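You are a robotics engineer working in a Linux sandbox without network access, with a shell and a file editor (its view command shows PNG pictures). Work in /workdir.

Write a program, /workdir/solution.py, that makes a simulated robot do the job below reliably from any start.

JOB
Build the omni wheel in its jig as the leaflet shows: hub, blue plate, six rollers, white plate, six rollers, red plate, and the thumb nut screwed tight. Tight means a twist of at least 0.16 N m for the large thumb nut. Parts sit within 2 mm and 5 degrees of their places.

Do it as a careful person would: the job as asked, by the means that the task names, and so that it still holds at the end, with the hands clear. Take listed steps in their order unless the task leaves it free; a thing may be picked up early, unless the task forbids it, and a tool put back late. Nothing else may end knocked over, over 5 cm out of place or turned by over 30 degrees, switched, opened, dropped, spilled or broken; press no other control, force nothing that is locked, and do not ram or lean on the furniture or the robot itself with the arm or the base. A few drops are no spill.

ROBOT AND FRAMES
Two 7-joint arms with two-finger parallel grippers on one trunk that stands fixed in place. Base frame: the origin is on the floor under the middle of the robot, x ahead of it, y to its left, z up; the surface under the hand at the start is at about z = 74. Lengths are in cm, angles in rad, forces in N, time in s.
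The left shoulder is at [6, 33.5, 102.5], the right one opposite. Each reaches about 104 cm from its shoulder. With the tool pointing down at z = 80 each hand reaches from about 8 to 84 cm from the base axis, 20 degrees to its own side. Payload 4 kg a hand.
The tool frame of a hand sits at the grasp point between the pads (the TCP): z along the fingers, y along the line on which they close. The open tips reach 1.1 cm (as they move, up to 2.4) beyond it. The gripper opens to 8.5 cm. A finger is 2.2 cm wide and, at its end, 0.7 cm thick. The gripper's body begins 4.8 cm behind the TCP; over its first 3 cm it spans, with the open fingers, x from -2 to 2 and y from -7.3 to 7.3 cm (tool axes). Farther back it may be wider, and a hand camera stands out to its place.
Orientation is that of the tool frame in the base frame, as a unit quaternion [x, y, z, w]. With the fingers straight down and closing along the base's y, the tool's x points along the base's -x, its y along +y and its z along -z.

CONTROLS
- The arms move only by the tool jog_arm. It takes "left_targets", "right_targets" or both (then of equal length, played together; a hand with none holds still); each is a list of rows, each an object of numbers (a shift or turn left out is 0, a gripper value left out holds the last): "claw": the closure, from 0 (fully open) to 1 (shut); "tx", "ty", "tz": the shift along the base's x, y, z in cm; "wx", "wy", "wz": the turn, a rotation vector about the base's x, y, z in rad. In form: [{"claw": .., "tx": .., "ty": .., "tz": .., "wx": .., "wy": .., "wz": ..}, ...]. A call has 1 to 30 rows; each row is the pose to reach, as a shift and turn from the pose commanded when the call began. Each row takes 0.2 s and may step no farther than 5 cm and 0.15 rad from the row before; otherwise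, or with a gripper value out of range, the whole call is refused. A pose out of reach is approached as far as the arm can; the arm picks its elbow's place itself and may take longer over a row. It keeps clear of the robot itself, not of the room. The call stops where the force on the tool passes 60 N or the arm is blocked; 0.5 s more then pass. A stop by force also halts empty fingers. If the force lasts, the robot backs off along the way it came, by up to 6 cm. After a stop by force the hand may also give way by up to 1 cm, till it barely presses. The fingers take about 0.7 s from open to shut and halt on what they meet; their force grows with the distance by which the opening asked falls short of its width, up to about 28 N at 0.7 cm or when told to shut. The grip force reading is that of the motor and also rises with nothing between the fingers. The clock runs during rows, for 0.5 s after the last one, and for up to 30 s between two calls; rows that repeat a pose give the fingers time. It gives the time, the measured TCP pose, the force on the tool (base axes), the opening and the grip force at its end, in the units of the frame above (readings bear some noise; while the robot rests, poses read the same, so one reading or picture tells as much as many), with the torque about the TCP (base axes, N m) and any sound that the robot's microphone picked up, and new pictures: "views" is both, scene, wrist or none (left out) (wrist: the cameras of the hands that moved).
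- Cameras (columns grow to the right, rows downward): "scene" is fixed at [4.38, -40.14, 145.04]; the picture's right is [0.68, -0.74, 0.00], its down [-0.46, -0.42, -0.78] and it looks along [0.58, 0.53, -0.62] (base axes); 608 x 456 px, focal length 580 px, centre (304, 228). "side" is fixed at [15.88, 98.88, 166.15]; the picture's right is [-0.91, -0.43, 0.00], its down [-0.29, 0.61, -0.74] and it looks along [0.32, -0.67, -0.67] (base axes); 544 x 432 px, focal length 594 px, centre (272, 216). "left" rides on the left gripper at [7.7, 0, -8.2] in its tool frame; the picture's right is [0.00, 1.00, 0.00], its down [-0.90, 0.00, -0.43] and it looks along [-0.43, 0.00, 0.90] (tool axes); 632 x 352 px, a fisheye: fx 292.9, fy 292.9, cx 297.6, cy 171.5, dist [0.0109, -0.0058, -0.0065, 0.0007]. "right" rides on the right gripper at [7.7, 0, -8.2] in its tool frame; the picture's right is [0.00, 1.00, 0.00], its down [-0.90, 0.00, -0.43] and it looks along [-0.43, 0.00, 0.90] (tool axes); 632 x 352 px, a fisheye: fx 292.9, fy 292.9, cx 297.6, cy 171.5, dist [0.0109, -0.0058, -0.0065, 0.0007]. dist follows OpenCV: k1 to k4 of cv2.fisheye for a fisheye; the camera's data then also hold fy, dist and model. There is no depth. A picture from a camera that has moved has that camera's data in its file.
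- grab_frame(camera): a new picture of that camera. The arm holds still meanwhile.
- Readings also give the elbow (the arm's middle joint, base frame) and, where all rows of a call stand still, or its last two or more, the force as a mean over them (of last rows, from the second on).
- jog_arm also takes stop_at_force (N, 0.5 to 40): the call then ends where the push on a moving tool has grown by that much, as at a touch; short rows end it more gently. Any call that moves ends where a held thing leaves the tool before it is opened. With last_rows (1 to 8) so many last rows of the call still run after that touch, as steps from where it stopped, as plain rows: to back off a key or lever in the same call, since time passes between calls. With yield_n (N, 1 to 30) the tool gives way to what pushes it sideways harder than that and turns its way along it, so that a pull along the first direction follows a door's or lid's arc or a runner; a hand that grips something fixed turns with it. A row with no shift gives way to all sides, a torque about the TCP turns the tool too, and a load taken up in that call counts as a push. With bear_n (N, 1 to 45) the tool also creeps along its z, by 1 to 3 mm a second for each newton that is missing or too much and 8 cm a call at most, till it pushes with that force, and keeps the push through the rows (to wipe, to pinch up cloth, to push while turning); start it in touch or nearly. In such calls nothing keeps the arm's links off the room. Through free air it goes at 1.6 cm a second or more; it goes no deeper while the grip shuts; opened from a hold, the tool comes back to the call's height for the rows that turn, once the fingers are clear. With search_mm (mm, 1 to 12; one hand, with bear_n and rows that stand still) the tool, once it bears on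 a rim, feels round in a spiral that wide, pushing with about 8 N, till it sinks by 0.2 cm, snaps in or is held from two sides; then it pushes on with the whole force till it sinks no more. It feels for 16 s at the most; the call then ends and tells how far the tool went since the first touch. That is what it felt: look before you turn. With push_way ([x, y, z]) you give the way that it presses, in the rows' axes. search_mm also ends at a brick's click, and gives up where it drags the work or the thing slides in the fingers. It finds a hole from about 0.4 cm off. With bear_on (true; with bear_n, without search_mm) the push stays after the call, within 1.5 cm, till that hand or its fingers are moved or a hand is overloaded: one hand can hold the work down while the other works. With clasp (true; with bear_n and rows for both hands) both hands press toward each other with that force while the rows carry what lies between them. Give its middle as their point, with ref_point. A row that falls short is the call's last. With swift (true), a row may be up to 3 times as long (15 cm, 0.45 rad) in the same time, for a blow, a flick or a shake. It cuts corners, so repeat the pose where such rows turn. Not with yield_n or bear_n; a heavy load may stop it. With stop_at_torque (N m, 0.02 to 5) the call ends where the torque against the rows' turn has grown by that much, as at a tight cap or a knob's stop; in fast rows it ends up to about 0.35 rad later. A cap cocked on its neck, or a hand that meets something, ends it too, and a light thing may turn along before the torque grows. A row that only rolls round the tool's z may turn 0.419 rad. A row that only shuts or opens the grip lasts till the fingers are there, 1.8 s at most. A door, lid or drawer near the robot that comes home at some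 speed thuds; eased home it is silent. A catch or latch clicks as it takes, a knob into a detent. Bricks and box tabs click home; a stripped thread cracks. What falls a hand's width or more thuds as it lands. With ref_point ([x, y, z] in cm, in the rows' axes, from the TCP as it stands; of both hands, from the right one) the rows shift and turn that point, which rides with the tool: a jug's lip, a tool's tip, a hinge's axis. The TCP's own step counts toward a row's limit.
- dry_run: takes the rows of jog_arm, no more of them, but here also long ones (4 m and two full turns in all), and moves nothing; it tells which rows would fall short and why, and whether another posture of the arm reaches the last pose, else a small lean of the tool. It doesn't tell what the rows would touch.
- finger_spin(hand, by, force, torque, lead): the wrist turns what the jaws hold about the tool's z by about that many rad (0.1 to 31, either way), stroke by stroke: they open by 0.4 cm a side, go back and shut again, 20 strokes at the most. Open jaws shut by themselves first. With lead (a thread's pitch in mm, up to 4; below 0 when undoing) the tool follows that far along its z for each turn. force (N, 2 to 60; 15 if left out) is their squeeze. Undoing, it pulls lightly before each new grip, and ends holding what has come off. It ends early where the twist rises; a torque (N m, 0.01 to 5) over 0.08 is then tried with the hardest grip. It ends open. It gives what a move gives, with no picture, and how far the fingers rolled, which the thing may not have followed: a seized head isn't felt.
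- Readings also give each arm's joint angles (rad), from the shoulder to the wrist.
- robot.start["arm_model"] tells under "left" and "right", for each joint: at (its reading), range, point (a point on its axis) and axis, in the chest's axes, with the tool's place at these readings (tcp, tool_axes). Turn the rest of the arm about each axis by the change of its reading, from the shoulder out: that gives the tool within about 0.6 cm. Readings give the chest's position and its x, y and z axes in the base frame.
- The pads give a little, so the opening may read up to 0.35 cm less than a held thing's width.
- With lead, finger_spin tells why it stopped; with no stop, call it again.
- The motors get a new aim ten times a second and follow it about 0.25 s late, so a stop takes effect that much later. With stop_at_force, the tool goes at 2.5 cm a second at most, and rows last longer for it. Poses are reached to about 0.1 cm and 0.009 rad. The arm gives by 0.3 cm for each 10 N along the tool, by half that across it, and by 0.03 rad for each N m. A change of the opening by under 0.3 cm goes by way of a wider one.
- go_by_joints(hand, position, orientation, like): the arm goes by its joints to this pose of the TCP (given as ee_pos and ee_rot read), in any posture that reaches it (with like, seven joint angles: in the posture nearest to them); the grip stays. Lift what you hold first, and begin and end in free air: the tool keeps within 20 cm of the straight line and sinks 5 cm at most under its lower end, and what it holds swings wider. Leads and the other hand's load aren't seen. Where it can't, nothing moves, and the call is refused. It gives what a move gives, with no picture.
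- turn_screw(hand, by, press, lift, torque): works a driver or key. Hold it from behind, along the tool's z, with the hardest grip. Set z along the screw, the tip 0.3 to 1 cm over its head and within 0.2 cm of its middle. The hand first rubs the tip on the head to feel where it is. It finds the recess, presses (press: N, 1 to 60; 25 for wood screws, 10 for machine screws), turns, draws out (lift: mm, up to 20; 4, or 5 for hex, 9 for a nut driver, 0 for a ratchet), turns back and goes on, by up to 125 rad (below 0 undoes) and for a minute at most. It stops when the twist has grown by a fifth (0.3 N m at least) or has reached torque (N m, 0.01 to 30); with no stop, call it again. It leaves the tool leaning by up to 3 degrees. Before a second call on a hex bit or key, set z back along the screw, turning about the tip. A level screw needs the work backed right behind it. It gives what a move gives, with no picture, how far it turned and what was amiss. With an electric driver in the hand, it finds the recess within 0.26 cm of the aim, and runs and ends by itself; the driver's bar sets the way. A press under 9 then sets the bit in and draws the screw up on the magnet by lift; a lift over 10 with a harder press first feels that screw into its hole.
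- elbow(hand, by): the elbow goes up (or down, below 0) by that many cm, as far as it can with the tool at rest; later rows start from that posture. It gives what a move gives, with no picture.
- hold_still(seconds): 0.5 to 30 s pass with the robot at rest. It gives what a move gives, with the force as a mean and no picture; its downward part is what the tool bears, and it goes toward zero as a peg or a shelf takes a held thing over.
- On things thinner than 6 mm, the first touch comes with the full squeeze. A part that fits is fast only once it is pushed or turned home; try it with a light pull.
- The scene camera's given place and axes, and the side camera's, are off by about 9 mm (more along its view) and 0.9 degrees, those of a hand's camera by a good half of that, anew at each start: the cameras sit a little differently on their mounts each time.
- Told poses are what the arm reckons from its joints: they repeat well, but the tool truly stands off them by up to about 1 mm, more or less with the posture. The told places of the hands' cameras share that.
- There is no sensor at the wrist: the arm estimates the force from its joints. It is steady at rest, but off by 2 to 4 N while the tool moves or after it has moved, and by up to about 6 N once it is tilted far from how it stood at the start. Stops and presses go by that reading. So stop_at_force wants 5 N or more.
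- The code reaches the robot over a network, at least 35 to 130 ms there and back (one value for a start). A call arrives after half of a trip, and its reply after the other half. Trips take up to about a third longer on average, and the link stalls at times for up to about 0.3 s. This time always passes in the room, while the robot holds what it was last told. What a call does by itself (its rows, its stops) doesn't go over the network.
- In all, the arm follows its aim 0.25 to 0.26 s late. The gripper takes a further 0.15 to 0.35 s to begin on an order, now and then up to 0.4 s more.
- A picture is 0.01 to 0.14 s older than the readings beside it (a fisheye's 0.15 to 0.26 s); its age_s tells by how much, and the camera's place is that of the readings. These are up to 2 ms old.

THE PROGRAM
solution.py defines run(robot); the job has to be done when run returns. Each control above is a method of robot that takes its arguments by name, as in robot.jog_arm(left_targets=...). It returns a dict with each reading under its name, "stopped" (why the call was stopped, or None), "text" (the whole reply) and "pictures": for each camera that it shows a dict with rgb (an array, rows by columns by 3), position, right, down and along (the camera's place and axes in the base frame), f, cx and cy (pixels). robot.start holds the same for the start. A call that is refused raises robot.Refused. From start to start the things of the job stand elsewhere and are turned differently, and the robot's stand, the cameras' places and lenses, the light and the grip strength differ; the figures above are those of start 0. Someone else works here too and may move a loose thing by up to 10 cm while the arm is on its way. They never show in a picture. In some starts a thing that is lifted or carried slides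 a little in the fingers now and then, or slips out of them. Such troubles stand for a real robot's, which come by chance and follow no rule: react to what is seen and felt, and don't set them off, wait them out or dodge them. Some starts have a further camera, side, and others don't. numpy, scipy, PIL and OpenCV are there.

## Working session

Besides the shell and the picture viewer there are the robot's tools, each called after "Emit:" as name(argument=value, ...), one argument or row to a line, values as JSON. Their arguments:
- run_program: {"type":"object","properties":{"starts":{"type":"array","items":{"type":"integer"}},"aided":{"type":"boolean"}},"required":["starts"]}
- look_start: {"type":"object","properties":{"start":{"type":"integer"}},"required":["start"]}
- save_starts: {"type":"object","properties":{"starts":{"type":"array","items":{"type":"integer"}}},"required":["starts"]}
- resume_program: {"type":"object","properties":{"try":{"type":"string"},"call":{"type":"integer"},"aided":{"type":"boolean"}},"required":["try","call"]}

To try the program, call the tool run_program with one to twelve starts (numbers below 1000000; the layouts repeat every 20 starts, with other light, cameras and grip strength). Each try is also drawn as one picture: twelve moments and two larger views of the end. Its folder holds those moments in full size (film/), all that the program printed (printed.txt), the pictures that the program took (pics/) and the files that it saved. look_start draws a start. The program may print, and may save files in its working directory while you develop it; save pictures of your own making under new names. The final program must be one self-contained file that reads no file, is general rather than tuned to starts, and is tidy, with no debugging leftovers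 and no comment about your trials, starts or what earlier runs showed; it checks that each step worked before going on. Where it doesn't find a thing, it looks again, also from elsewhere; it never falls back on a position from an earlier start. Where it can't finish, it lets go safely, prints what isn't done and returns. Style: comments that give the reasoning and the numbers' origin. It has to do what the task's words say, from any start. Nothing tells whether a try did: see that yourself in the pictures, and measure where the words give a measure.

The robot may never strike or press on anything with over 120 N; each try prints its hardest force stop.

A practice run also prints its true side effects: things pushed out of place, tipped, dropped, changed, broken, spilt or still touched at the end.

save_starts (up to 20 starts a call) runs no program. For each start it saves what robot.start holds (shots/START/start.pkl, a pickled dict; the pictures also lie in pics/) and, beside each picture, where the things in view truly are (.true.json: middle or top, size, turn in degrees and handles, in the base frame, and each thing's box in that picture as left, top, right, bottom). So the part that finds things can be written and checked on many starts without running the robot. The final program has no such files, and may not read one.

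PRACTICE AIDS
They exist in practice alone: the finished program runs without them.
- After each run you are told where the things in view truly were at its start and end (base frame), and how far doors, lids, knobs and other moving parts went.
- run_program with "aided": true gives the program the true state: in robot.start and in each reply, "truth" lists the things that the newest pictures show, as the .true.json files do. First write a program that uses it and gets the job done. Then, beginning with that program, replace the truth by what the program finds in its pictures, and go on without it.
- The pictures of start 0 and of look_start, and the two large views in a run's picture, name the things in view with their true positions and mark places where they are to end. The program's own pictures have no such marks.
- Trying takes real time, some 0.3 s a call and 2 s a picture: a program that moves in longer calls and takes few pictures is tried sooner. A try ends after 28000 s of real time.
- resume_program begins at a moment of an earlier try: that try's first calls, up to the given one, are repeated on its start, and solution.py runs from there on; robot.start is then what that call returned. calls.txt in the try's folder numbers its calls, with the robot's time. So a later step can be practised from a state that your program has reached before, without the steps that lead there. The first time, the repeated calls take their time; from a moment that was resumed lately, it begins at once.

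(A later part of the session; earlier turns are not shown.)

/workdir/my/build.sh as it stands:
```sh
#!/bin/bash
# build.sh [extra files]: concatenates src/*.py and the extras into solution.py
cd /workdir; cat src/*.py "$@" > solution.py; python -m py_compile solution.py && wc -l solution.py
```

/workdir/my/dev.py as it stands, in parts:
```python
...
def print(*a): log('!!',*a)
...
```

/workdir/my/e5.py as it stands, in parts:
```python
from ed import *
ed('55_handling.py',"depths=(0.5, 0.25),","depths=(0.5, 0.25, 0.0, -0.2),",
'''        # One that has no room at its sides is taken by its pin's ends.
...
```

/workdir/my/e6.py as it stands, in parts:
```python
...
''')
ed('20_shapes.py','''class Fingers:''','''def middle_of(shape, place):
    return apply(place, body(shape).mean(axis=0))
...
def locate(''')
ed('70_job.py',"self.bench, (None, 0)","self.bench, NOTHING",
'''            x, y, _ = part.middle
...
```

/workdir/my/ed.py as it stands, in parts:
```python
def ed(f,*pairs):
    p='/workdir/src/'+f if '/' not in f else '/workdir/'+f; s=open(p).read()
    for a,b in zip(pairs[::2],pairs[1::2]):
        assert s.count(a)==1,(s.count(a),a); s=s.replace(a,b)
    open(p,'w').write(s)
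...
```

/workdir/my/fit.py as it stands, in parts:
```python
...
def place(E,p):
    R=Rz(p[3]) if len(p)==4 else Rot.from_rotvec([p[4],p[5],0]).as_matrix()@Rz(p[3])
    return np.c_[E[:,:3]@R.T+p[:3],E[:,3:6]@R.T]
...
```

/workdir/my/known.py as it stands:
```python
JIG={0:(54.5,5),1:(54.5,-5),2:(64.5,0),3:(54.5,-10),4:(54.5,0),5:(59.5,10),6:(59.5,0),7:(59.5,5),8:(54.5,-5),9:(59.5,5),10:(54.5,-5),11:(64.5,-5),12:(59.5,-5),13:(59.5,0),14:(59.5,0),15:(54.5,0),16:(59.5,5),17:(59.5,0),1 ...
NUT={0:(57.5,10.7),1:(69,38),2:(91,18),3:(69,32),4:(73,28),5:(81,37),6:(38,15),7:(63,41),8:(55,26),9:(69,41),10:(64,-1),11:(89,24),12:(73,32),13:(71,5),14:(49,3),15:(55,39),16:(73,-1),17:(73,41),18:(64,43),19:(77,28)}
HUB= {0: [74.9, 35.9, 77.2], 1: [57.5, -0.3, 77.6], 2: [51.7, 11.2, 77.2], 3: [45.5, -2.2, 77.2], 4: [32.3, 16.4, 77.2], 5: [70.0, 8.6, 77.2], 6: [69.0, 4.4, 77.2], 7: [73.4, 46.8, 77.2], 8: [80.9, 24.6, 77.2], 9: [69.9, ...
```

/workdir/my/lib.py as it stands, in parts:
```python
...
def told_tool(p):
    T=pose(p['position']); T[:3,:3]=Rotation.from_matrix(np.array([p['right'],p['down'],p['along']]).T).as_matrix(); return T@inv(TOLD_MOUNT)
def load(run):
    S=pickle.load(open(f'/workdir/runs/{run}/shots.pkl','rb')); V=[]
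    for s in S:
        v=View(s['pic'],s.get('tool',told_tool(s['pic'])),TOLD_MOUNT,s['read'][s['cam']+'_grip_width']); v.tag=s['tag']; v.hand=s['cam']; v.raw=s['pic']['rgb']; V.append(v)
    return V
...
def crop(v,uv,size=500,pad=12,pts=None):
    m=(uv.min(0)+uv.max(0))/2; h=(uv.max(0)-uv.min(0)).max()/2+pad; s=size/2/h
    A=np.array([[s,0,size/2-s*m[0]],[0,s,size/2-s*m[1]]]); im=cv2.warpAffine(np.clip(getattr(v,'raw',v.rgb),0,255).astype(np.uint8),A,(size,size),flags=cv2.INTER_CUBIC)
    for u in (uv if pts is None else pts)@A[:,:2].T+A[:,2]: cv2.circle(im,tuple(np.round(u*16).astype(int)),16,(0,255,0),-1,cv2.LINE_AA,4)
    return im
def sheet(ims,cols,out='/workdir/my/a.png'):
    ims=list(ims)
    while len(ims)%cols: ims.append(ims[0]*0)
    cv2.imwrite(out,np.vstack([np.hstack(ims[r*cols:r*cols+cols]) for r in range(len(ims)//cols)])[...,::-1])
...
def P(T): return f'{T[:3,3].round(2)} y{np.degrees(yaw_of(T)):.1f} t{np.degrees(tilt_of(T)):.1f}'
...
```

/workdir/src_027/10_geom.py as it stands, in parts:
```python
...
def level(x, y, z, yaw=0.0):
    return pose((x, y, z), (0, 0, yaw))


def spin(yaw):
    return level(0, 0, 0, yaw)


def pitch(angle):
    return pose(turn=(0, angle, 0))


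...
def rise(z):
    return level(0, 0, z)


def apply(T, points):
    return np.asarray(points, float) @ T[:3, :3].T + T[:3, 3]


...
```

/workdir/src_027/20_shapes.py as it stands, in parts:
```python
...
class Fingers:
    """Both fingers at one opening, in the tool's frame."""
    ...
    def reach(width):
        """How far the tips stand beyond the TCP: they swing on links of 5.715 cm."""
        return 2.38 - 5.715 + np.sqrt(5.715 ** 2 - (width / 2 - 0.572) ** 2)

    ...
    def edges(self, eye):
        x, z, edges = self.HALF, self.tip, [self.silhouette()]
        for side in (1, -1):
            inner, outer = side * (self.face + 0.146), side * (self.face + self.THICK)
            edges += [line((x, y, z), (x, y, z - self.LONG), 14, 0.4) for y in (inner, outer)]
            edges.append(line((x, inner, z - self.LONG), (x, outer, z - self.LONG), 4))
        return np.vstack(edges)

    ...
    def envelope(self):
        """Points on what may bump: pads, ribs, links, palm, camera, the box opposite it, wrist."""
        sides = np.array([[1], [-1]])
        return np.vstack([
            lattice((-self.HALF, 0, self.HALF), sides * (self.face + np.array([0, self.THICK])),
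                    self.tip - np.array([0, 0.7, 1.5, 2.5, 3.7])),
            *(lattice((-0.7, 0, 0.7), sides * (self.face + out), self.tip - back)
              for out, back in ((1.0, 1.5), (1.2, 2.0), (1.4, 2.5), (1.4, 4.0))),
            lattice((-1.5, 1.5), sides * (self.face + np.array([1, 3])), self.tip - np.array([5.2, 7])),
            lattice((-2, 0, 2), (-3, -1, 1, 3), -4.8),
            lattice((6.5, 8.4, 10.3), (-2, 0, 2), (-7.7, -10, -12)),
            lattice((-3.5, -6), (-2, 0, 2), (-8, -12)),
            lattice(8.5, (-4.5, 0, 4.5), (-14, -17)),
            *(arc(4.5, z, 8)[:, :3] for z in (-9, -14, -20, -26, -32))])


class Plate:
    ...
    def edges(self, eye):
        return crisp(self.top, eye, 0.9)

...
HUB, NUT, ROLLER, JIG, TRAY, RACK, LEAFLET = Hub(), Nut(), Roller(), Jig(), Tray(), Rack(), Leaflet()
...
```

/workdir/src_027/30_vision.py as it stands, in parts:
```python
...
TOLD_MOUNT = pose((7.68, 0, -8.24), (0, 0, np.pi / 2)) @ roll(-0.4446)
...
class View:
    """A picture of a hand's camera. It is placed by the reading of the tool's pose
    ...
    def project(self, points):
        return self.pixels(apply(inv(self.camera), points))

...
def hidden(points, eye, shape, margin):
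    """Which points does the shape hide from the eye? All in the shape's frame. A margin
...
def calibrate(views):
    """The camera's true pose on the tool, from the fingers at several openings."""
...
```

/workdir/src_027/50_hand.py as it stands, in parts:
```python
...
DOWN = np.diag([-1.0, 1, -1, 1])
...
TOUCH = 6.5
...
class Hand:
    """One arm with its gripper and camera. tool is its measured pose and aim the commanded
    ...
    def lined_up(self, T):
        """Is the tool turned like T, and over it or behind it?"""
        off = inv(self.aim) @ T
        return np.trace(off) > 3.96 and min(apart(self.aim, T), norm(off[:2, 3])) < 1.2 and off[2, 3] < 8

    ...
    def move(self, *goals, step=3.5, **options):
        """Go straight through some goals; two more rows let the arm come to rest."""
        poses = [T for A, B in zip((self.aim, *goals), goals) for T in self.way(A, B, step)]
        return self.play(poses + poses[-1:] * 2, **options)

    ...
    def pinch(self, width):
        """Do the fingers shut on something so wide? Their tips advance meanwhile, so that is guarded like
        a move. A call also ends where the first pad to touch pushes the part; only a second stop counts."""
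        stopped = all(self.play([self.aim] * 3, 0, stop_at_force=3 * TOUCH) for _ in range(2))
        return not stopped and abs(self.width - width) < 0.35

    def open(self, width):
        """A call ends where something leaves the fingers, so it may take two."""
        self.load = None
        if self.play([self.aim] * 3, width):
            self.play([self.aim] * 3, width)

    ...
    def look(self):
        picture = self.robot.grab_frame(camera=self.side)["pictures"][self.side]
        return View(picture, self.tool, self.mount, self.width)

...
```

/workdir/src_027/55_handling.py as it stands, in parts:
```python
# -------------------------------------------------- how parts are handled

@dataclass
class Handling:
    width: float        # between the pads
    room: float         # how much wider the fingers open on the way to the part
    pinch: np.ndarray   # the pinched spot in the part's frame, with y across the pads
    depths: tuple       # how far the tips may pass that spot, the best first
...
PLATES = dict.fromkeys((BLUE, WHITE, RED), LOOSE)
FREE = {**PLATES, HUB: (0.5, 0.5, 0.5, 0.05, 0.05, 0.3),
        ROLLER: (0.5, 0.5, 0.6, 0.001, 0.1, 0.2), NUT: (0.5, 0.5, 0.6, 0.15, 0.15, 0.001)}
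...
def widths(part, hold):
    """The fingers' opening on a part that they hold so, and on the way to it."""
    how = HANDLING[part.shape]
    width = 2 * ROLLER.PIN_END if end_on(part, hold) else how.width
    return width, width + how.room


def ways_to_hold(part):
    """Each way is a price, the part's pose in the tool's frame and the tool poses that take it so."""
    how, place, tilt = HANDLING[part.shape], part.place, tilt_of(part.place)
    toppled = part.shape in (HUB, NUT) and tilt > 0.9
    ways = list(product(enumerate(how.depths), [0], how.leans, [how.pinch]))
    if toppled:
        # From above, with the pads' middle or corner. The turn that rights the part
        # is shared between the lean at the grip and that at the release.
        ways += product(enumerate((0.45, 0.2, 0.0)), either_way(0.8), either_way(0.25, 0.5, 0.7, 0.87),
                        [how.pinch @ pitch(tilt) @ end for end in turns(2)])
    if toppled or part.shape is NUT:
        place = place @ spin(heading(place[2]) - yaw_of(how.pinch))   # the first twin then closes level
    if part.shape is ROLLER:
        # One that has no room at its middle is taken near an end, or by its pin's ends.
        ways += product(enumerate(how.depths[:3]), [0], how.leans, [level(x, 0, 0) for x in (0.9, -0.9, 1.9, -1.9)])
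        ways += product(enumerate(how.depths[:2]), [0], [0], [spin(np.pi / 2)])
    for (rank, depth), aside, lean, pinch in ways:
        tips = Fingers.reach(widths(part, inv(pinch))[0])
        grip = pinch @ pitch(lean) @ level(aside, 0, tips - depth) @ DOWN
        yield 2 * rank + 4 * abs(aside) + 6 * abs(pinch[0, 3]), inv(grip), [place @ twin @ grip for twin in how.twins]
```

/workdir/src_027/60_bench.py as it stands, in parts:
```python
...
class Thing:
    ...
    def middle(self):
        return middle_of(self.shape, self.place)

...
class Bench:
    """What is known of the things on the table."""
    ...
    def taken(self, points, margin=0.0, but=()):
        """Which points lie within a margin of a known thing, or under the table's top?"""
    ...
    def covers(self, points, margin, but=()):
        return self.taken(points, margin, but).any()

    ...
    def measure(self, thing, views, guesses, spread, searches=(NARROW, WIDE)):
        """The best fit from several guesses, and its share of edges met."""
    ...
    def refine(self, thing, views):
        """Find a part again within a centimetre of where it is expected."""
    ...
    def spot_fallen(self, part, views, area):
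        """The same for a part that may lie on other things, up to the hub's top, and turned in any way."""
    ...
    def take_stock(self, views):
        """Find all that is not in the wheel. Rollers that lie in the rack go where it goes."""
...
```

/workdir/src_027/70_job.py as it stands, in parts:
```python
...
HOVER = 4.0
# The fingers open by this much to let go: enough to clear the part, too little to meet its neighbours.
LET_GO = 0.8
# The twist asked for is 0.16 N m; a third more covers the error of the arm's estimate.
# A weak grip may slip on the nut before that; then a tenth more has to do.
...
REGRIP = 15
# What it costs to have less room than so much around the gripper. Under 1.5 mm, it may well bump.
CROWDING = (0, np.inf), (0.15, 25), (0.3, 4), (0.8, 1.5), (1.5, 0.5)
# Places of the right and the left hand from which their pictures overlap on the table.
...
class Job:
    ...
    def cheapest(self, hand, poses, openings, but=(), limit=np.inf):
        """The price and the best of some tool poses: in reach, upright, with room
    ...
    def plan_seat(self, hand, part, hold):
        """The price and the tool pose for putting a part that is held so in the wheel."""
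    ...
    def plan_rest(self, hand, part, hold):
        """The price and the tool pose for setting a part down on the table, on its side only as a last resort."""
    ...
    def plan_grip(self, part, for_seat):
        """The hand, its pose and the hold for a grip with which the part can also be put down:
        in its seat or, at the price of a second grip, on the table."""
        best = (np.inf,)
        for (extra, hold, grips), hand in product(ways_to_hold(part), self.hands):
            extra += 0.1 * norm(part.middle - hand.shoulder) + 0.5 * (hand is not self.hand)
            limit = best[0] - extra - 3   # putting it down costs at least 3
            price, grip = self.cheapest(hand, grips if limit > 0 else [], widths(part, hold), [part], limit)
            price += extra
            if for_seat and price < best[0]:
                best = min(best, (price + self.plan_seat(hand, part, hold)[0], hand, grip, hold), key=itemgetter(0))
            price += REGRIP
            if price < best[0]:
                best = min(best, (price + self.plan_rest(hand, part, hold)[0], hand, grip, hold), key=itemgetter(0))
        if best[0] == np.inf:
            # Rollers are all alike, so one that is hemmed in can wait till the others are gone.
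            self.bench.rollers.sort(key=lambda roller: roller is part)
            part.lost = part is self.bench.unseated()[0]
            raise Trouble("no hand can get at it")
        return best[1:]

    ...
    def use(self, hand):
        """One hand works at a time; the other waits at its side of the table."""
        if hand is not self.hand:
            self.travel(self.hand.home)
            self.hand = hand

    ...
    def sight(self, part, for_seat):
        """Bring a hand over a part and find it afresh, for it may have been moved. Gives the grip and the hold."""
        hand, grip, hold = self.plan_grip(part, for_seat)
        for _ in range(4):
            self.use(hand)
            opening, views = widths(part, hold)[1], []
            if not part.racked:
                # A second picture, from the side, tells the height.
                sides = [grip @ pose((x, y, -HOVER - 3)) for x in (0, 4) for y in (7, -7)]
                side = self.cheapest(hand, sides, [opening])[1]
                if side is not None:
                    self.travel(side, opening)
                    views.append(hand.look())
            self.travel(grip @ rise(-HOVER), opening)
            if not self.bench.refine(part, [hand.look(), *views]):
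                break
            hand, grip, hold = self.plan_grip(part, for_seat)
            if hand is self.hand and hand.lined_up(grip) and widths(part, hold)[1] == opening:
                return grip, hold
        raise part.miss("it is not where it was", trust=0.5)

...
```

```bash
cd /workdir && cat my/lib.py; python - <<'E'
import glob,cv2,numpy as np,os
d='runs/028_start136/pics/'
names=['027_left','034_left','037_left','040_left','089_right','091_right','097_right','099_right','101_right']
tiles=[]
for n in names:
    im=cv2.imread(d+n+'.png')[:,50:560].copy(); cv2.putText(im,n,(4,18),0,0.6,(0,255,255),2); tiles.append(im)
cv2.imwrite('my/a.png',np.vstack([np.hstack(tiles[i:i+3]) for i in range(0,9,3)]))
E
cat runs/028_start136/pics/034_left.json | head -c 900
```

```text
import glob,pickle
for f in sorted(glob.glob('/workdir/src/*.py')): exec(compile(open(f).read(),f,'exec'))
np.set_printoptions(suppress=True,precision=3,linewidth=170)
def told_tool(p):
    T=pose(p['position']); T[:3,:3]=Rotation.from_matrix(np.array([p['right'],p['down'],p['along']]).T).as_matrix(); return T@inv(TOLD_MOUNT)
def load(run):
    S=pickle.load(open(f'/workdir/runs/{run}/shots.pkl','rb')); V=[]
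    for s in S:
        v=View(s['pic'],s.get('tool',told_tool(s['pic'])),TOLD_MOUNT,s['read'][s['cam']+'_grip_width']); v.tag=s['tag']; v.hand=s['cam']; v.raw=s['pic']['rgb']; V.append(v)
    return V
def calib(V):
    for h in ('left','right'):
        m,sh=calibrate([v for v in V if v.hand==h and v.tag=='jig'])
        for v in V:
            if v.hand==h: v.mount=m
    return V
def crop(v,uv,size=500,pad=12,pts=None):
    m=(uv.min(0)+uv.max(0))/2; h=(uv.max(0)-uv.min(0)).max()/2+pad; s=size/2/h
    A=np.array([[s,0,size/2-s*m[0]],[0,s,size/2-s*m[1]]]); im=cv2.warpAffine(np.clip(getattr(v,'raw',v.rgb),0,255).astype(np.uint8),A,(size,size),flags=cv2.INTER_CUBIC)
    for u in (uv if pts is None else pts)@A[:,:2].T+A[:,2]: cv2.circle(im,tuple(np.round(u*16).astype(int)),16,(0,255,0),-1,cv2.LINE_AA,4)
    return im
def sheet(ims,cols,out='/workdir/my/a.png'):
    ims=list(ims)
    while len(ims)%cols: ims.append(ims[0]*0)
    cv2.imwrite(out,np.vstack([np.hstack(ims[r*cols:r*cols+cols]) for r in range(len(ims)//cols)])[...,::-1])
STS=(0,2,4,5,6,10,11,13,15,18)
def load2(run):
    S=pickle.load(open(f'/workdir/runs/{run}/shots.pkl','rb')); V={}
    M={s['cam']:s['mount'] for s in S}
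    for s in S:
        v=View(s['pic'],s.get('tool',told_tool(s['pic'])),M[s['cam']],s['width']); v.hand=s['cam']; v.raw=s['pic']['rgb']; v.truth=s['truth']; v.things=s['things']; v.n=s['n']; V[s['n']]=v
    return V
def P(T): return f'{T[:3,3].round(2)} y{np.degrees(yaw_of(T)):.1f} t{np.degrees(tilt_of(T)):.1f}'
def D(T): return f'{(10*T[:3,3]).round(2)}mm {np.degrees(turn_of(T)).round(1)}'
def pics(run,ns,cols=2):
    V=load2(run); ims=[]
    for n in ns:
        im=np.array(V[n].raw,np.uint8).copy(); cv2.putText(im,str(n),(5,20),0,.6,(255,255,0),2); ims.append(im)
    sheet(ims,cols)
def job_at(run,n=None):
    """A Job with the beliefs that the run had at picture n."""
    S=pickle.load(open(f'/workdir/runs/{run}/shots.pkl','rb')); s=S[-1] if n is None else [q for q in S if q['n']==n][0]
    class R: start=pickle.load(open(f"/workdir/shots/{int(run.split('start')[1])%20}/start.pkl",'rb'))
    j=Job(R)
    for t,q in zip(j.bench.things,s['things']): _,t.place,t.lost,t.racked,t.seated=q
    for h in j.hands: h.aim=h.tool=h.home
    return j
def scatter(sets,xr,yr,size=420):
    im=np.full((size,size,3),255,np.uint8)
    f=lambda x,y:(int((x-xr[0])/(xr[1]-xr[0])*(size-1)),int((yr[1]-y)/(yr[1]-yr[0])*(size-1)))
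    for x in np.linspace(*xr,6): cv2.line(im,f(x,yr[0]),f(x,yr[1]),(210,)*3); cv2.putText(im,f'{x:.3g}',np.add(f(x,yr[0]),(2,-3)),0,.35,(0,0,0))
    for y in np.linspace(*yr,6): cv2.line(im,f(xr[0],y),f(xr[1],y),(210,)*3); cv2.putText(im,f'{y:.3g}',np.add(f(xr[0],y),(2,11)),0,.35,(0,0,0))
    for X,Y,c in sets:
        for x,y in zip(X,Y): cv2.circle(im,f(x,y),2,c,-1)
    return im
{"position": [51.94, 6.25, 100.24], "right": [0.1859, 0.9826, -0.0006], "down": [0.8876, -0.1676, 0.4292], "along": [0.4215, -0.0804, -0.9033], "f": 292.9, "cx": 297.6, "cy": 171.5, "fy": 292.9, "dist": [0.0109, -0.0058, -0.0065, 0.0007], "model": "fisheye", "age_s": 0.185}
```

View /workdir/my/a.png

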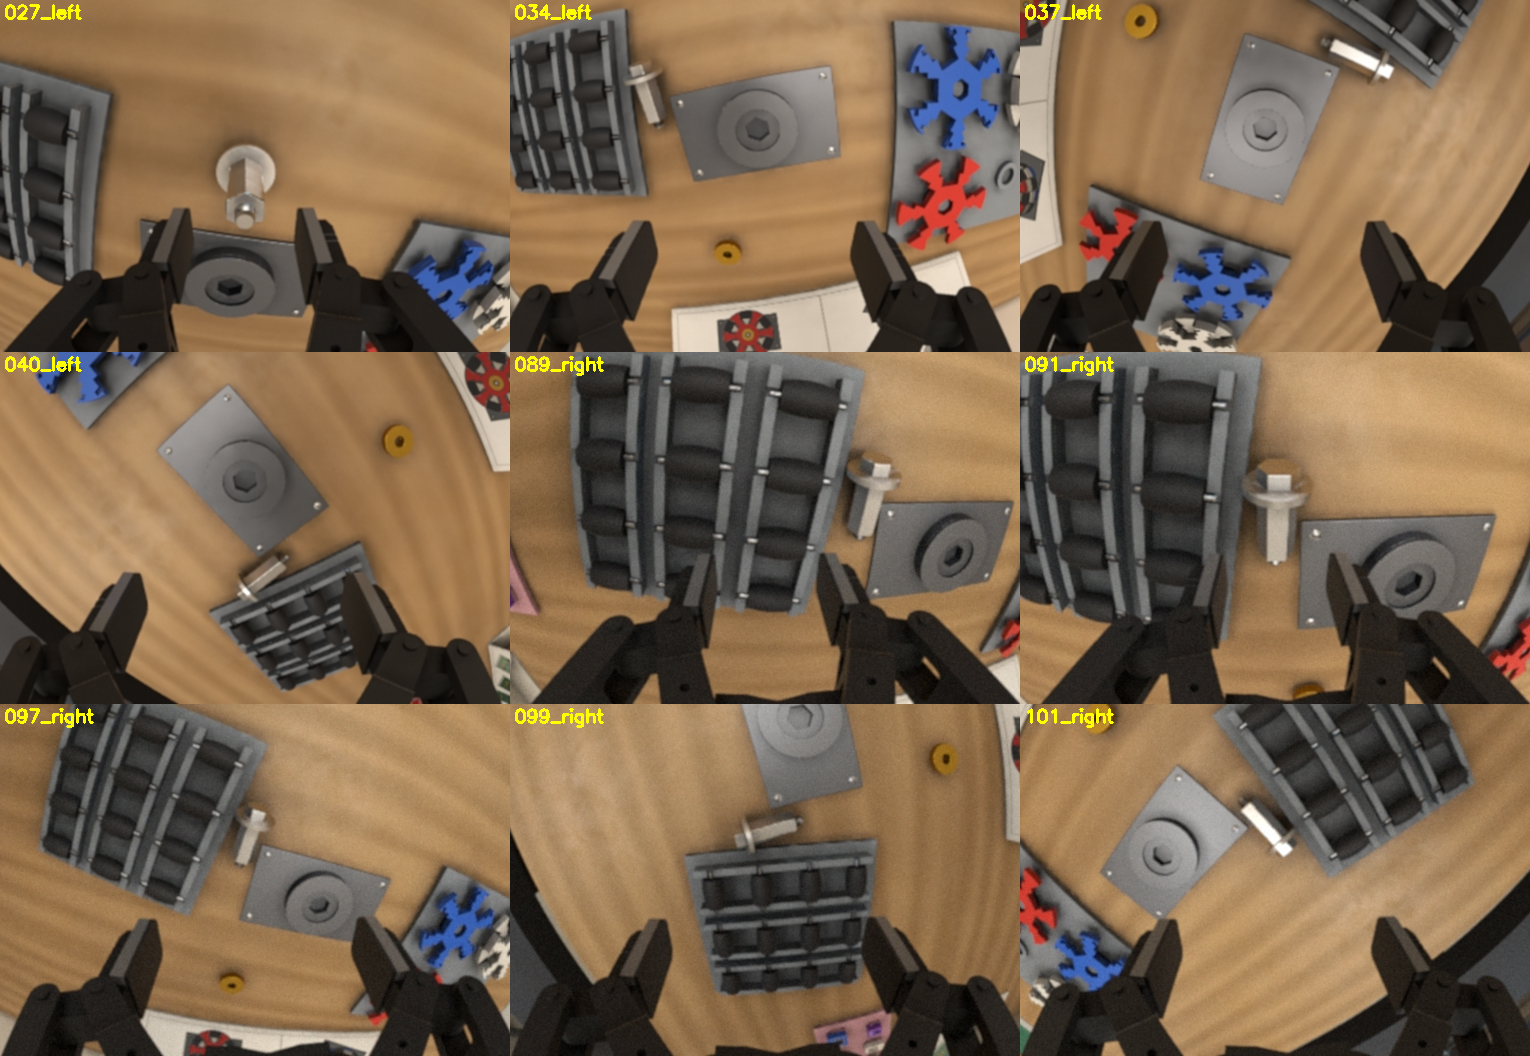

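```bash
cd /workdir/my && cat >> lib.py <<'E'
import json,os
def load_png(run,name,width,mount=TOLD_MOUNT):
    d=f'/workdir/runs/{run}/pics/{name}'; p=json.load(open(d+'.json')); p['rgb']=cv2.imread(d+'.png')[...,::-1].copy()
    v=View(p,told_tool(p),mount,width); v.raw=p['rgb']; v.name=name; return v
E
cat > u1.py <<'E'
from lib import *
import time
R='028_start136'
r=[load_png(R,n,w) for n,w in zip(['005_right','008_right','010_right'],(8.53,6,3))]
l=[load_png(R,n,w) for n,w in zip(['014_left','017_left','019_left','022_left'],(8.53,6,3,8.53))]
M={}
for h,vs in (('right',r),('left',l)):
    M[h],sh=calibrate(vs); print(h,sh)
    for v in vs: v.mount=M[h]
b=Bench(); b.take_stock(r+l)
for t in b.things[:6]: print(t.name,t.lost,P(t.place))
pickle.dump((M,[(t.name,t.place,t.lost,t.racked,t.seated) for t in b.things]),open('u1.pkl','wb'))
b.hub.lost=True; b.hub.place=b.jig.place@rise(2)
V=[load_png(R,n,8.53,M['left']) for n in ('034_left','037_left','040_left')]
t=time.time(); T,sh=b.spot_fallen(b.hub,V,b.hub.middle[[0,0,1,1]]+(-16,16,-16,16)); print(P(T),sh,apply(T,(0,0,3.2)),time.time()-t)
ims=[]
def show(v,T):
    eye=(inv(T)@v.camera)[:3,3]; e=HUB.edges(eye); e=e[~hidden(e[:,:3],eye,HUB,-.03)]
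    ims.append(crop(v,v.project(apply(T,e[:,:3])),380))
for v in V: show(v,T)
V2=[load_png(R,n,8.53,M['right']) for n in ('097_right','099_right','101_right')]
T2,sh=b.spot_fallen(b.hub,V2,b.hub.middle[[0,0,1,1]]+(-16,16,-16,16)); print(P(T2),sh,apply(T2,(0,0,3.2)))
for v in V2: show(v,T2)
b.hub.place=T2
V3=[load_png(R,n,4.6,M['right']) for n in ('091_right','089_right')]
print(b.refine(b.hub,V3),P(b.hub.place),apply(b.hub.place,(0,0,3.2)), b.measure(b.hub,V3,[b.hub.place],FREE[HUB])[1])
for v in V3: show(v,b.hub.place)
sheet(ims,4)
E
python u1.py
```

```text
right 0.9180790960451978
left 0.9088983050847458
leaflet False [82.59  9.04 74.15] y2.7 t0.0
jig False [59.56  4.91 74.32] y89.7 t0.0
tray False [64.62 31.11 75.02] y86.8 t0.0
rack False [ 53.47 -15.52  76.27] y79.4 t0.0
hub False [49.4   4.52 73.99] y-19.8 t0.0
blue plate False [58.08 24.68 77.08] y26.8 t0.0
[51.13 -3.91 76.02] y-97.9 t101.2 0.6120996441281139 [54.265 -4.023 75.401] 122.58154797554016
[51.18 -3.79 75.99] y-7.1 t100.6 0.5496323529411765 [54.319 -3.911 75.398]
True [51.22 -3.83 75.98] y-7.1 t101.3 [54.353 -3.956 75.354] 0.6033519553072626
```

View /workdir/my/a.png

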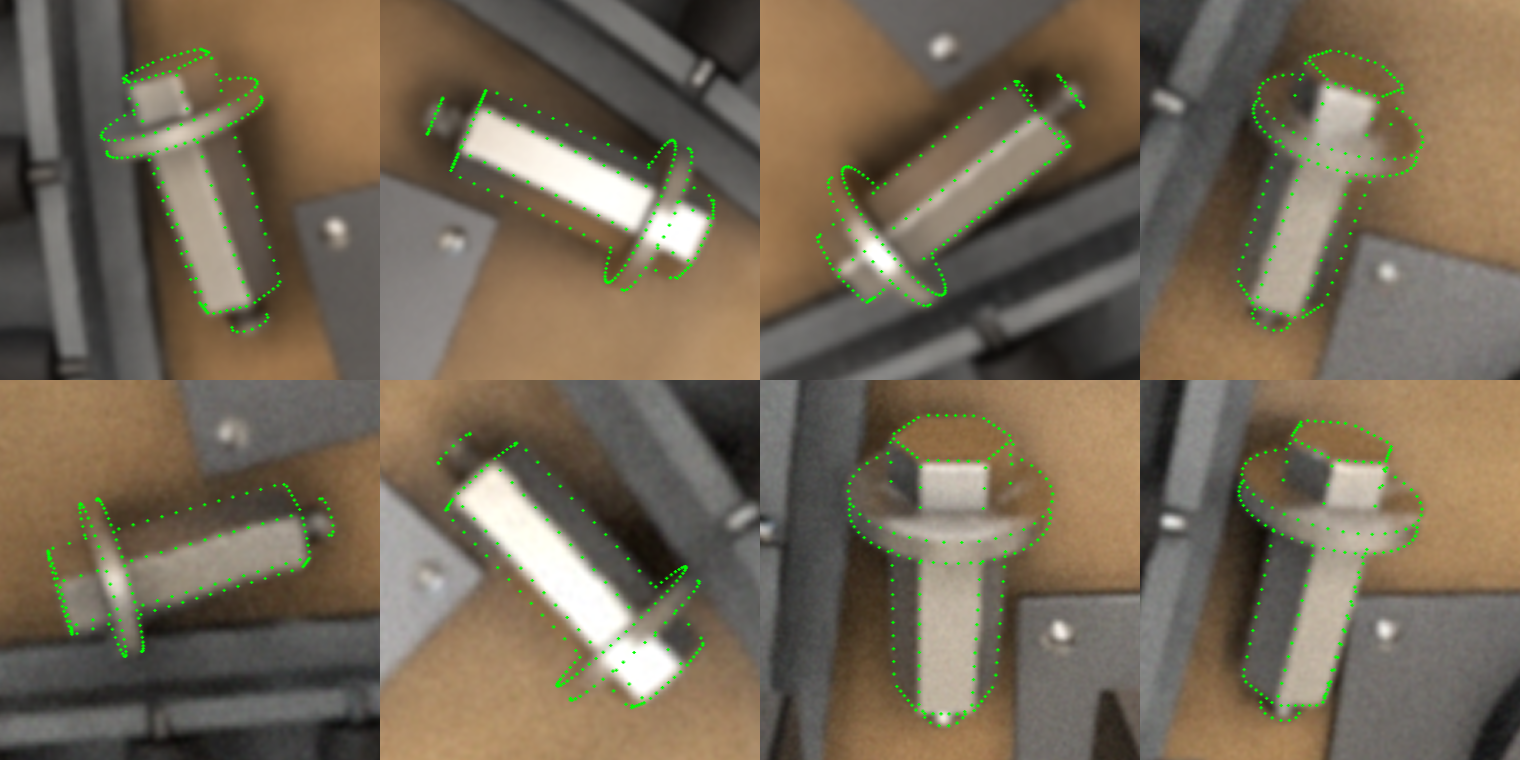

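```bash
cd /workdir/my && cat > u2.py <<'E'
from lib import *
import time
R='028_start136'
M,things=pickle.load(open('u1.pkl','rb'))
class Rb: start=pickle.load(open("/workdir/shots/16/start.pkl",'rb'))
j=Job(Rb); b=j.bench
for t,q in zip(b.things,things): _,t.place,t.lost,t.racked,t.seated=q
for h in j.hands: h.aim=h.tool=h.home
j.hand=j.hands[1]
V3=[load_png(R,n,4.6,M['right']) for n in ('091_right','089_right')]
if os.path.exists('u2.pkl'): b.hub.place=pickle.load(open('u2.pkl','rb'))
else:
    best=max((b.measure(b.hub,V3,[level(51.22,-3.83,75.98,-0.04)@pitch(np.radians(101.3))@spin(a)],FREE[HUB]) for a in np.arange(0,1.05,.1)),key=itemgetter(1)); print(best[1])
    b.hub.place=best[0]; pickle.dump(best[0],open('u2.pkl','wb'))
print(P(b.hub.place)); print('hover',P(V3[0].tool@DOWN), P(V3[0].tool@rise(4)@DOWN))
for k in range(6):
    hand,grip,hold=j.plan_grip(b.hub,True)
    pts=apply(grip,np.vstack([Fingers(w).envelope() for w in widths(b.hub,hold)]))
    room=next(m for m in np.arange(0,3,.05) if b.covers(pts,m,[b.hub]))
    print(hand.side,P(grip@DOWN),'y',grip[:3,1],'hold',hold[:3,3],'room',round(room,2),pts[b.taken(pts,room,[b.hub])][:2].tolist(),'low',pts[:,2].min())
    hand.failed.append(grip)
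E
python u2.py; sed -n 70,76p ../runs/028_start136/calls.txt
```

```text
0.61731843575419
[51.22 -3.83 75.98] y173.2 t101.3
hover [55.26 -4.09 81.18] y-1.8 t0.0 [55.26 -4.09 77.18] y-1.8 t0.0
left [55.45 -4.   77.46] y-2.4 t0.0 y [0.041 0.999 0.   ] hold [ 4.232 -0.     1.48 ] room 0.2 [[54.22765796254914, -6.92583052749778, 75.34873299690473], [54.22765796254914, -6.92583052749778, 76.04873299690473]] low 75.0937460864574
right [55.45 -4.   77.46] y-2.4 t0.0 y [0.041 0.999 0.   ] hold [ 4.232 -0.     1.48 ] room 0.2 [[54.22765796254914, -6.92583052749778, 75.34873299690473], [54.22765796254914, -6.92583052749778, 76.04873299690473]] low 75.0937460864574
left [55.45 -4.   77.46] y177.6 t0.0 y [-0.041 -0.999 -0.   ] hold [-4.232  0.     1.48 ] room 0.2 [[54.22765796254914, -6.92583052749778, 75.34873299690473], [54.22765796254914, -6.92583052749778, 76.04873299690473]] low 75.0937460864574
right [55.45 -4.   77.46] y177.6 t0.0 y [-0.041 -0.999 -0.   ] hold [-4.232  0.     1.48 ] room 0.2 [[54.22765796254914, -6.92583052749778, 75.34873299690473], [54.22765796254914, -6.92583052749778, 76.04873299690473]] low 75.0937460864574
right [54.88 -3.98 77.59] y-2.4 t14.3 y [0.041 0.999 0.   ] hold [ 3.955 -0.     0.653] room 0.2 [[54.2232596630076, -6.92564870412507, 75.27379201508197], [54.0502246826345, -6.918495529715019, 75.95203071027942]] low 75.02673203017594
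left [54.88 -3.98 77.59] y-2.4 t14.3 y [0.041 0.999 0.   ] hold [ 3.955 -0.     0.653] room 0.2 [[54.2232596630076, -6.92564870412507, 75.27379201508197], [54.0502246826345, -6.918495529715019, 75.95203071027942]] low 75.02673203017594
70 272.7 s grab_frame
71 274.5 s jog_arm
72 274.5 s grab_frame
73 279.1 s jog_arm
74 280.2 s jog_arm
75 281.8 s jog_arm
76 284.4 s jog_arm
```

```bash
cd /workdir && for d in runs/019_* runs/020_*; do echo -n "$(basename $d): "; grep -v "is built" $d/printed.txt | tr '\n' ';'; echo; done; grep -H "!!" runs/02[1-6]_*/log.txt | grep -v "is built"; ls runs | cut -c1-3 | uniq -c | tr '\n' ' '; cat my/mock.py; cat my/stress3.py
```

```text
019_start100: 
019_start101: 
019_start102: 
019_start103: 
019_start104: 
019_start105: thumb nut: the grip missed;
019_start106: 
019_start107: roller 3: it does not show in its seat;
019_start108: 
019_start109: roller 6: it does not show in its seat;
020_start110: 
020_start111: 
020_start112: 
020_start113: blue plate: the grip missed;white plate: the grip missed;thumb nut: it does not show in its seat;
020_start114: roller 5: it does not show in its seat;
020_start115: 
020_start116: 
020_start117: roller 2: it does not show in its seat;
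020_start118: 
020_start119: hub: it is not where it was;
runs/021_start105/log.txt:[76] !! blue plate: the grip missed
runs/021_start113/log.txt:[75] !! blue plate: the grip missed
runs/021_start113/log.txt:[254] !! white plate: the grip missed
runs/021_start113/log.txt:[463] !! tightening: the nut does not show on the stud
runs/026_start109/log.txt:[166] !! white plate: it slipped out of the fingers
runs/026_start113/log.txt:[289] !! red plate: it does not show in its seat
runs/026_start114/log.txt:[121] !! roller 4: it does not show in its seat
runs/026_start114/log.txt:[160] !! roller 6: it does not show in its seat
runs/026_start117/log.txt:[102] !! roller 2: it does not show in its seat
runs/026_start118/log.txt:[47] !! blue plate: it slipped out of the fingers
runs/026_start118/log.txt:[330] !! thumb nut: it slipped out of the fingers
runs/026_start16/log.txt:[312] !! thumb nut: the grip missed
      1 002       1 003      10 004       3 005       1 006       8 007      12 008      10 009       8 010      10 011       1 012      12 013      10 014      10 015       1 016      10 017       8 018      10 019      10 020       6 021       1 022       2 023       8 026      10 027      10 028 import sys,os,time,pickle
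from lib import *
import known,tr
LEAF=pickle.load(open('/workdir/my/leaf.pkl','rb'))
def layout(i):
    t=tr.truth(i); W={}; r=np.radians
    J=known.JIG[i]; W['jig']=level(*J,74.4,np.pi/2); W['leaflet']=LEAF.get(i,level(J[0]+25,J[1]-5,74))
    for n,k,sh,o in (('blue plate','lower plate',BLUE,0),('white plate','middle plate',WHITE,30),('red plate','upper plate',RED,30)): W[n]=level(*t[k]['centre'][:2],76+sh.thick,r(t[k]['yaw']+o))
    y=r(t['upper plate']['yaw']+90); W['tray']=level(*t['upper plate']['centre'][:2],75,y)@level(-6.8,6.8,0,np.pi/2)
    W['rack']=level(*np.mean([q['centre'] for q in t['rollers']],0)[:2],76.25,r(t['rollers'][0]['yaw']+90))
    for k,s in enumerate(RACK.slots): W[f'roller {k+1}']=W['rack']@s
    h=t['hex hub']; W['hub']=level(*h['centre'],r(h['yaw']))@rise(-3.2)
    if i==10: W['hub']=level(*h['centre'],r(101))@pitch(r(99))@rise(-3.2)
    n=np.add(known.NUT[i],(1,.5)); z=75.3+(i in(7,8,17))+.4*(i==0); W['thumb nut']=level(*n,z)
    if i==9: W['thumb nut']=level(73,41,z)
    if i==11: W['thumb nut']=level(91.5,24.5,z)
    if i==18: W['thumb nut']=level(64.38,43.59,75.66,r(25))@pitch(r(43))
    return W
class Refused(Exception): pass
class Fake:
    Refused=Refused
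    def __init__(s,i,W=None):
        st=pickle.load(open(f'/workdir/shots/{i}/start.pkl','rb')); s.W=W or layout(i); s.t=0; s.n=0; s.pics=0
        s.T={h:pose(st[h+'_ee_pos'])@DOWN for h in('left','right')}; s.w=dict(left=8.53,right=8.53); s.held={}; s.start=st; s.spun=0; s.notes=[]
    def rep(s,stopped=None):
        s.n+=1; r=dict(stopped=stopped,text='',time_s=s.t)
        for h,T in s.T.items(): r.update({h+'_ee_pos':T[:3,3].copy(),h+'_ee_rot':Rotation.from_matrix(T[:3,:3]).as_quat(),h+'_grip_width':s.w[h],h+'_joint angles':[0]*6+[np.pi-[x for x in s.job.hands if x.side==h][0].roll(T)]})
        return r
    def go_by_joints(s,hand,position,orientation,like): s.T[hand]=pose(position,Rotation.from_quat(orientation).as_rotvec()); return s.rep()
    def finger_spin(s,hand,**k):
        s.spun+=1; s.t+=20; T=s.W['thumb nut']; T[2,3]=max(81.4,T[2,3]-.29); return s.rep('the twist at the wrist rose to the torque asked for' if s.spun>2 else None)
    def jog_arm(s,left_targets=None,right_targets=None,**k):
        h='left' if left_targets else 'right'; rows=left_targets or right_targets; T0=s.T[h]; H=[x for x in s.job.hands if x.side==h][0]; assert len(rows)<=30
        s.t+=.65+.2*len(rows); shape={t.name:t.shape for t in s.job.bench.things}
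        for r in rows:
            T=pose(turn=[r['wx'],r['wy'],r['wz']])@T0; T[:3,3]=T0[:3,3]+[r['tx'],r['ty'],r['tz']]; A=s.T[h]
            assert norm((T-A)[:3,3])<=5 and norm(turn_of(T@inv(A)))<=.15,('row',norm(turn_of(T@inv(A))))
            if norm(H.arm(T))>73.3: s.notes.append(f'far{norm(H.arm(T)):.1f}')
            if abs(H.roll(T)-H.roll(A))>1: s.notes.append('ROLL')
            if h in s.held:
                n,hold=s.held[h]; Q=T@hold; sh=shape[n]; low=apply(Q,body(sh))[:,2].min()+.04
                if 'stop_at_force' in k and (low<73.99 or n=='thumb nut' and apart(Q,s.W['jig'])<1 and low<80.89): return s.rep('force')
                s.W[n]=Q
            s.T[h]=T
            if 'claw' in r:
                w=8.53*(1-r['claw'])
                if w<.1 and h not in s.held:
                    p=apply(T,(0,0,1.8)); n=min((t.name for t in s.job.bench.things[4:]),key=lambda n:norm(apply(s.W[n],HANDLING[shape[n]].pinch[:3,3])-p))
                    s.held[h]=n,inv(T)@s.W[n]; s.w[h]=widths(Thing(n,shape[n]),s.held[h][1])[0]
                    lean=np.degrees(tilt_of(T@DOWN))
                    if lean>1 or (h=='right')!=n.startswith('roll'): s.notes.append(f'{n}:{h[0]}{lean:.0f}')
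                elif w>=.1:
                    s.w[h]=w
                    if h in s.held:
                        n=s.held.pop(h)[0]
                        if apart(s.W[n],s.W['jig'])>7: 
                            Q=s.W[n]; t=tilt_of(Q); s.notes.append(f'aside{np.degrees(tilt_of(T@DOWN)):.0f}/t{np.degrees(t):.0f}')
                            if t<1 or shape[n] is ROLLER: s.W[n]=level(*Q[:2,3],74+{HUB:0,NUT:1.3,ROLLER:1.085}.get(shape[n],getattr(shape[n],'thick',0)),yaw_of(Q))
                        elif n.startswith('roll'): s.W[n][2,3]=76.5 if s.W[n][2,3]<78 else 78.9; s.W[n]=levelled(s.W[n])
        return s.rep()
def play(i,W=None):
    R=Fake(i,W); t=time.time()
    class V:
        def __init__(s,h): s.tool=R.T[h.side]; R.pics+=1
    Hand.look=lambda h:V(h); globals_=run.__globals__; globals_['calibrate']=lambda v:(TOLD_MOUNT,1)
    def measure(b,th,views,guesses,*a,**k):
        tw=[np.eye(4)] if th.shape not in HANDLING else HANDLING[th.shape].twins
        T=min((R.W[th.name]@w for w in tw),key=lambda T:norm(T-guesses[0])); return (T,.9) if norm((T-guesses[0])[:3,3])<1.2 else (guesses[0],.2)
    Bench.measure=measure; Bench.spot=lambda b,th,*a,**k:(R.W[th.name].copy(),.9)
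    if not hasattr(Job,'_i'): Job._i=Job.__init__
    def init(j,r): Job._i(j,r); r.job=j
    Job.__init__=init
    out=[]; globals_['print']=lambda *a:out.append(str(a[0]))
    run(R); globals_.pop('print')
    print(i,f'{R.t:.0f}s calls{R.n} pics{R.pics} cpu{time.time()-t:.0f}',*dict.fromkeys(R.notes),*[o for o in dict.fromkeys(out) if 'is built' not in o])
if __name__=='__main__':
    for i in map(int,sys.argv[1:]) if sys.argv[1:] else range(20): play(i)

# ---- stress: deliberate drops and misplaced rollers
undo=lambda j:None
RNG=[]; DROPPED=Counter()
_seat=Job.seat
def seat(self):
    if not RNG: RNG.append(np.random.default_rng(int(abs(self.hands[0].mount[:3,3]).sum()*1e6)))
    h=self.hand; p=h.load; rng=RNG[0]
    if not DROPPED[p] and rng.random()<(0 if p.shape is ROLLER else .7):
        DROPPED[p]+=1; play=h.play
        def drop(poses,width=None,**o):
            del h.play; k=int(rng.integers(2,max(3,len(poses)-2))); play(poses[:k]); log('DROP',p.name,k,len(poses),P(p.place))
            h.robot.jog_arm(**{h.side+'_targets':[dict(claw=1-(h.width+.5)/FULL_OPENING)]*2})
            play([h.aim]*3,0); play([h.aim]*3,0); return play(poses[k:])
        h.play=drop
    try: return _seat(self)
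    finally: h.__dict__.pop('play',None)
Job.seat=seat
_ins=Job.insert
def insert(self,goal):
    p=self.hand.load
    if p.shape is ROLLER and not DROPPED[p] and RNG[0].random()<0:
        DROPPED[p]+=1; log('SKEW',p.name); _ins(self,goal@level(RNG[0].choice([-.15,.15]),0,0)); return True
    return _ins(self,goal)
Job.insert=insert
```

```bash
cd /workdir && cat > my/u3.py <<'E'

def run(robot):
    h = Hand(robot, "right"); hover = h.aim; grip = hover @ rise(3.75)
    print("hover", h.tool[:3, 3].round(2), h.width)
    for w in (4.6, 2.7):
        h.open(w)
        s = h.move(grip @ rise(-2.5), grip, step=0.45, stop_at_force=TOUCH)
        print(w, "stopped:", bool(s), h.tool[:3, 3].round(2), "tips at", round(h.tool[2, 3] - Fingers.reach(w), 2))
        h.look()
        if not s: print("pinch", h.pinch(1.9), h.width); h.open(w)
        h.move(hover, step=1.5)
E
my/build.sh my/u3.py
```

```text
1797 solution.py
```

Emit:
resume_program(
  try="028_start136",
  call=72,
)

```text
start 136: the program ran to its end; ended at 289 s after 10 calls; force stops 0; side effects: none; picture: runs/029_start136/film.png
truly, at the start (base frame, cm): hex hub middle [49.4, 4.6, 77.2], turned -81.0 degrees; lower plate middle [58.1, 24.7, 76.5], turned -93.0 degrees; roller middle [59.1, -22.6, 76.2], turned 170.0 degrees; roller middle [54.6, -21.8, 76.2], turned 170.0 degrees; roller middle [50.1, -20.9, 76.2], turned 170.0 degrees; roller middle [45.6, -20.1, 76.2], turned 170.0 degrees; roller middle [60.2, -16.7, 76.2], turned 170.0 degrees; roller middle [55.7, -15.9, 76.2], turned 170.0 degrees; middle plate middle [58.8, 38.3, 77.2], turned -93.0 degrees; roller middle [51.2, -15.0, 76.2], turned 170.0 degrees; roller middle [46.7, -14.2, 76.2], turned 170.0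 degrees; roller middle [61.3, -10.8, 76.2], turned 170.0 degrees; roller middle [56.8, -10.0, 76.2], turned 170.0 degrees; roller middle [52.3, -9.1, 76.2], turned 170.0 degrees; roller middle [47.8, -8.3, 76.2], turned 170.0 degrees; upper plate middle [71.0, 24.0, 76.4], turned -93.0 degrees
truly, at the end (base frame, cm): hex hub middle [54.4, -3.8, 75.4], turned -90.0 degrees; lower plate middle [58.1, 24.7, 76.5], turned -93.0 degrees; roller middle [59.1, -22.6, 76.2], turned 170.0 degrees; roller middle [54.6, -21.8, 76.2], turned 170.0 degrees; roller middle [50.1, -20.9, 76.2], turned 170.0 degrees; roller middle [45.6, -20.1, 76.2], turned 170.0 degrees; roller middle [60.2, -16.7, 76.2], turned 170.0 degrees; roller middle [55.7, -15.9, 76.2], turned 170.0 degrees; middle plate middle [58.8, 38.3, 77.2], turned -93.0 degrees; roller middle [51.2, -15.0, 76.2], turned 170.0 degrees; roller middle [46.7, -14.2, 76.2], turned 170.0 degrees; roller middle [61.3, -10.8, 76.2], turned 170.0 degrees; roller middle [56.8, -10.0, 76.2], turned 170.0 degrees; roller middle [52.3, -9.1, 76.2], turned 170.0 degrees; roller middle [47.8, -8.3, 76.2], turned 170.0 degrees; upper plate middle [71.0, 24.0, 76.4], turned -93.0 degrees
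hover [55.25 -4.06 81.18] 4.61
4.6 stopped: True [55.22 -4.02 78.03] tips at 75.92
2.7 stopped: False [55.27 -4.07 77.42] tips at 75.09
pinch True 2.07
```

```bash
cd /workdir/my && python mock.py > mock_before.txt 2>&1 & 
cd /workdir/my && sleep 5 && python - <<'E'
from ed import *
ed('55_handling.py',
'''# -------------------------------------------------- how parts are handled

''','''# -------------------------------------------------- how parts are handled

# Fingers that are so much wider than a part just clear it, and need the least room beside it.
SNUG = 0.8


''',
'''    """Each way is a price, the part's pose in the tool's frame and the tool poses that take it so."""''',
'''    """Each way is a price, the part's pose in the tool's frame, the fingers'
    opening on the way to it and the tool poses that take it so."""''',
'''    for (rank, depth), aside, lean, pinch in ways:
        tips = Fingers.reach(widths(part, inv(pinch))[0])
        grip = pinch @ pitch(lean) @ level(aside, 0, tips - depth) @ DOWN
        yield 2 * rank + 4 * abs(aside) + 6 * abs(pinch[0, 3]), inv(grip), [place @ twin @ grip for twin in how.twins]
''',
'''    for (rank, depth), aside, lean, pinch in ways:
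        width, opening = widths(part, inv(pinch))
        grip = pinch @ pitch(lean) @ level(aside, 0, Fingers.reach(width) - depth) @ DOWN
        price, grips = 2 * rank + 4 * abs(aside) + 6 * abs(pinch[0, 3]), [place @ twin @ grip for twin in how.twins]
        yield price, inv(grip), opening, grips
        if part.shape not in PLATES:
            # A snug opening pays where it gains room. Each miss swaps the preference: something unseen may be near.
            yield price + 0.7 * (-1) ** len(part.misses), inv(grip), width + SNUG, grips
''')
ed('70_job.py',
'''# The fingers open by this much to let go: enough to clear the part, too little to meet its neighbours.
LET_GO = 0.8
''','',
'''# What it costs to have less room than so much around the gripper. Under 1.5 mm, it may well bump.
CROWDING = (0, np.inf), (0.15, 25), (0.3, 4), (0.8, 1.5), (1.5, 0.5)''',
'''# What it costs to have less room than so much around the gripper. Things
# that were only seen from afar are placed to 2 mm; with less it may well bump.
CROWDING = (0, np.inf), (0.1, 40), (0.2, 20), (0.3, 4), (0.8, 1.5), (1.5, 0.5)''',
'''        """The hand, its pose and the hold for a grip with which the part can also be put down:
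        in its seat or, at the price of a second grip, on the table."""
        best = (np.inf,)
        for (extra, hold, grips), hand in product(ways_to_hold(part), self.hands):
            extra += 0.1 * norm(part.middle - hand.shoulder) + 0.5 * (hand is not self.hand)
            limit = best[0] - extra - 3   # putting it down costs at least 3
            price, grip = self.cheapest(hand, grips if limit > 0 else [], widths(part, hold), [part], limit)
            price += extra
            if for_seat and price < best[0]:
                best = min(best, (price + self.plan_seat(hand, part, hold)[0], hand, grip, hold), key=itemgetter(0))
            price += REGRIP
            if price < best[0]:
                best = min(best, (price + self.plan_rest(hand, part, hold)[0], hand, grip, hold), key=itemgetter(0))
''',
'''        """The hand, its pose, the hold and the opening for a grip with which the part can
        also be put down: in its seat or, at the price of a second grip, on the table."""
        best = (np.inf,)
        for (extra, hold, opening, grips), hand in product(ways_to_hold(part), self.hands):
            extra += 0.1 * norm(part.middle - hand.shoulder) + 0.5 * (hand is not self.hand)
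            limit = best[0] - extra - 3   # putting it down costs at least 3
            openings = widths(part, hold)[0], opening
            price, grip = self.cheapest(hand, grips if limit > 0 else [], openings, [part], limit)
            price, way = price + extra, (hand, grip, hold, opening)
            if for_seat and price < best[0]:
                best = min(best, (price + self.plan_seat(hand, part, hold)[0], *way), key=itemgetter(0))
            price += REGRIP
            if price < best[0]:
                best = min(best, (price + self.plan_rest(hand, part, hold)[0], *way), key=itemgetter(0))
''',
'''        hand, grip, hold = self.plan_grip(part, for_seat)
        for _ in range(4):
            self.use(hand)
            opening, views = widths(part, hold)[1], []
''','''        hand, grip, hold, opening = self.plan_grip(part, for_seat)
        for _ in range(4):
            self.use(hand)
            views = []
''',
'''            hand, grip, hold = self.plan_grip(part, for_seat)
            if hand is self.hand and hand.lined_up(grip) and widths(part, hold)[1] == opening:
                return grip, hold
''','''            hand, grip, hold, opening = self.plan_grip(part, for_seat)
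            if hand is self.hand and hand.lined_up(grip):
                if abs(hand.width - opening) > 0.3:
                    hand.open(opening)
                return grip, hold
''')
ed('20_shapes.py','for out, back in ((1.0, 1.5),','for out, back in ((0.85, 1.1), (1.0, 1.5),')
E
sed -i 's/LET_GO/SNUG/g' /workdir/src/70_job.py; nproc; cd /workdir/my; python mock.py > mock_after.txt 2>&1; wait; diff <(sed 's/cpu[0-9]*//' mock_before.txt) <(sed 's/cpu[0-9]*//' mock_after.txt); tail -3 mock_after.txt
```

```text
2
17 511s calls187 pics68 cpu25
18 532s calls196 pics70 cpu29 thumb nut:l20 aside23/t0
19 507s calls187 pics67 cpu27 hub:r0 blue plate:r0
```

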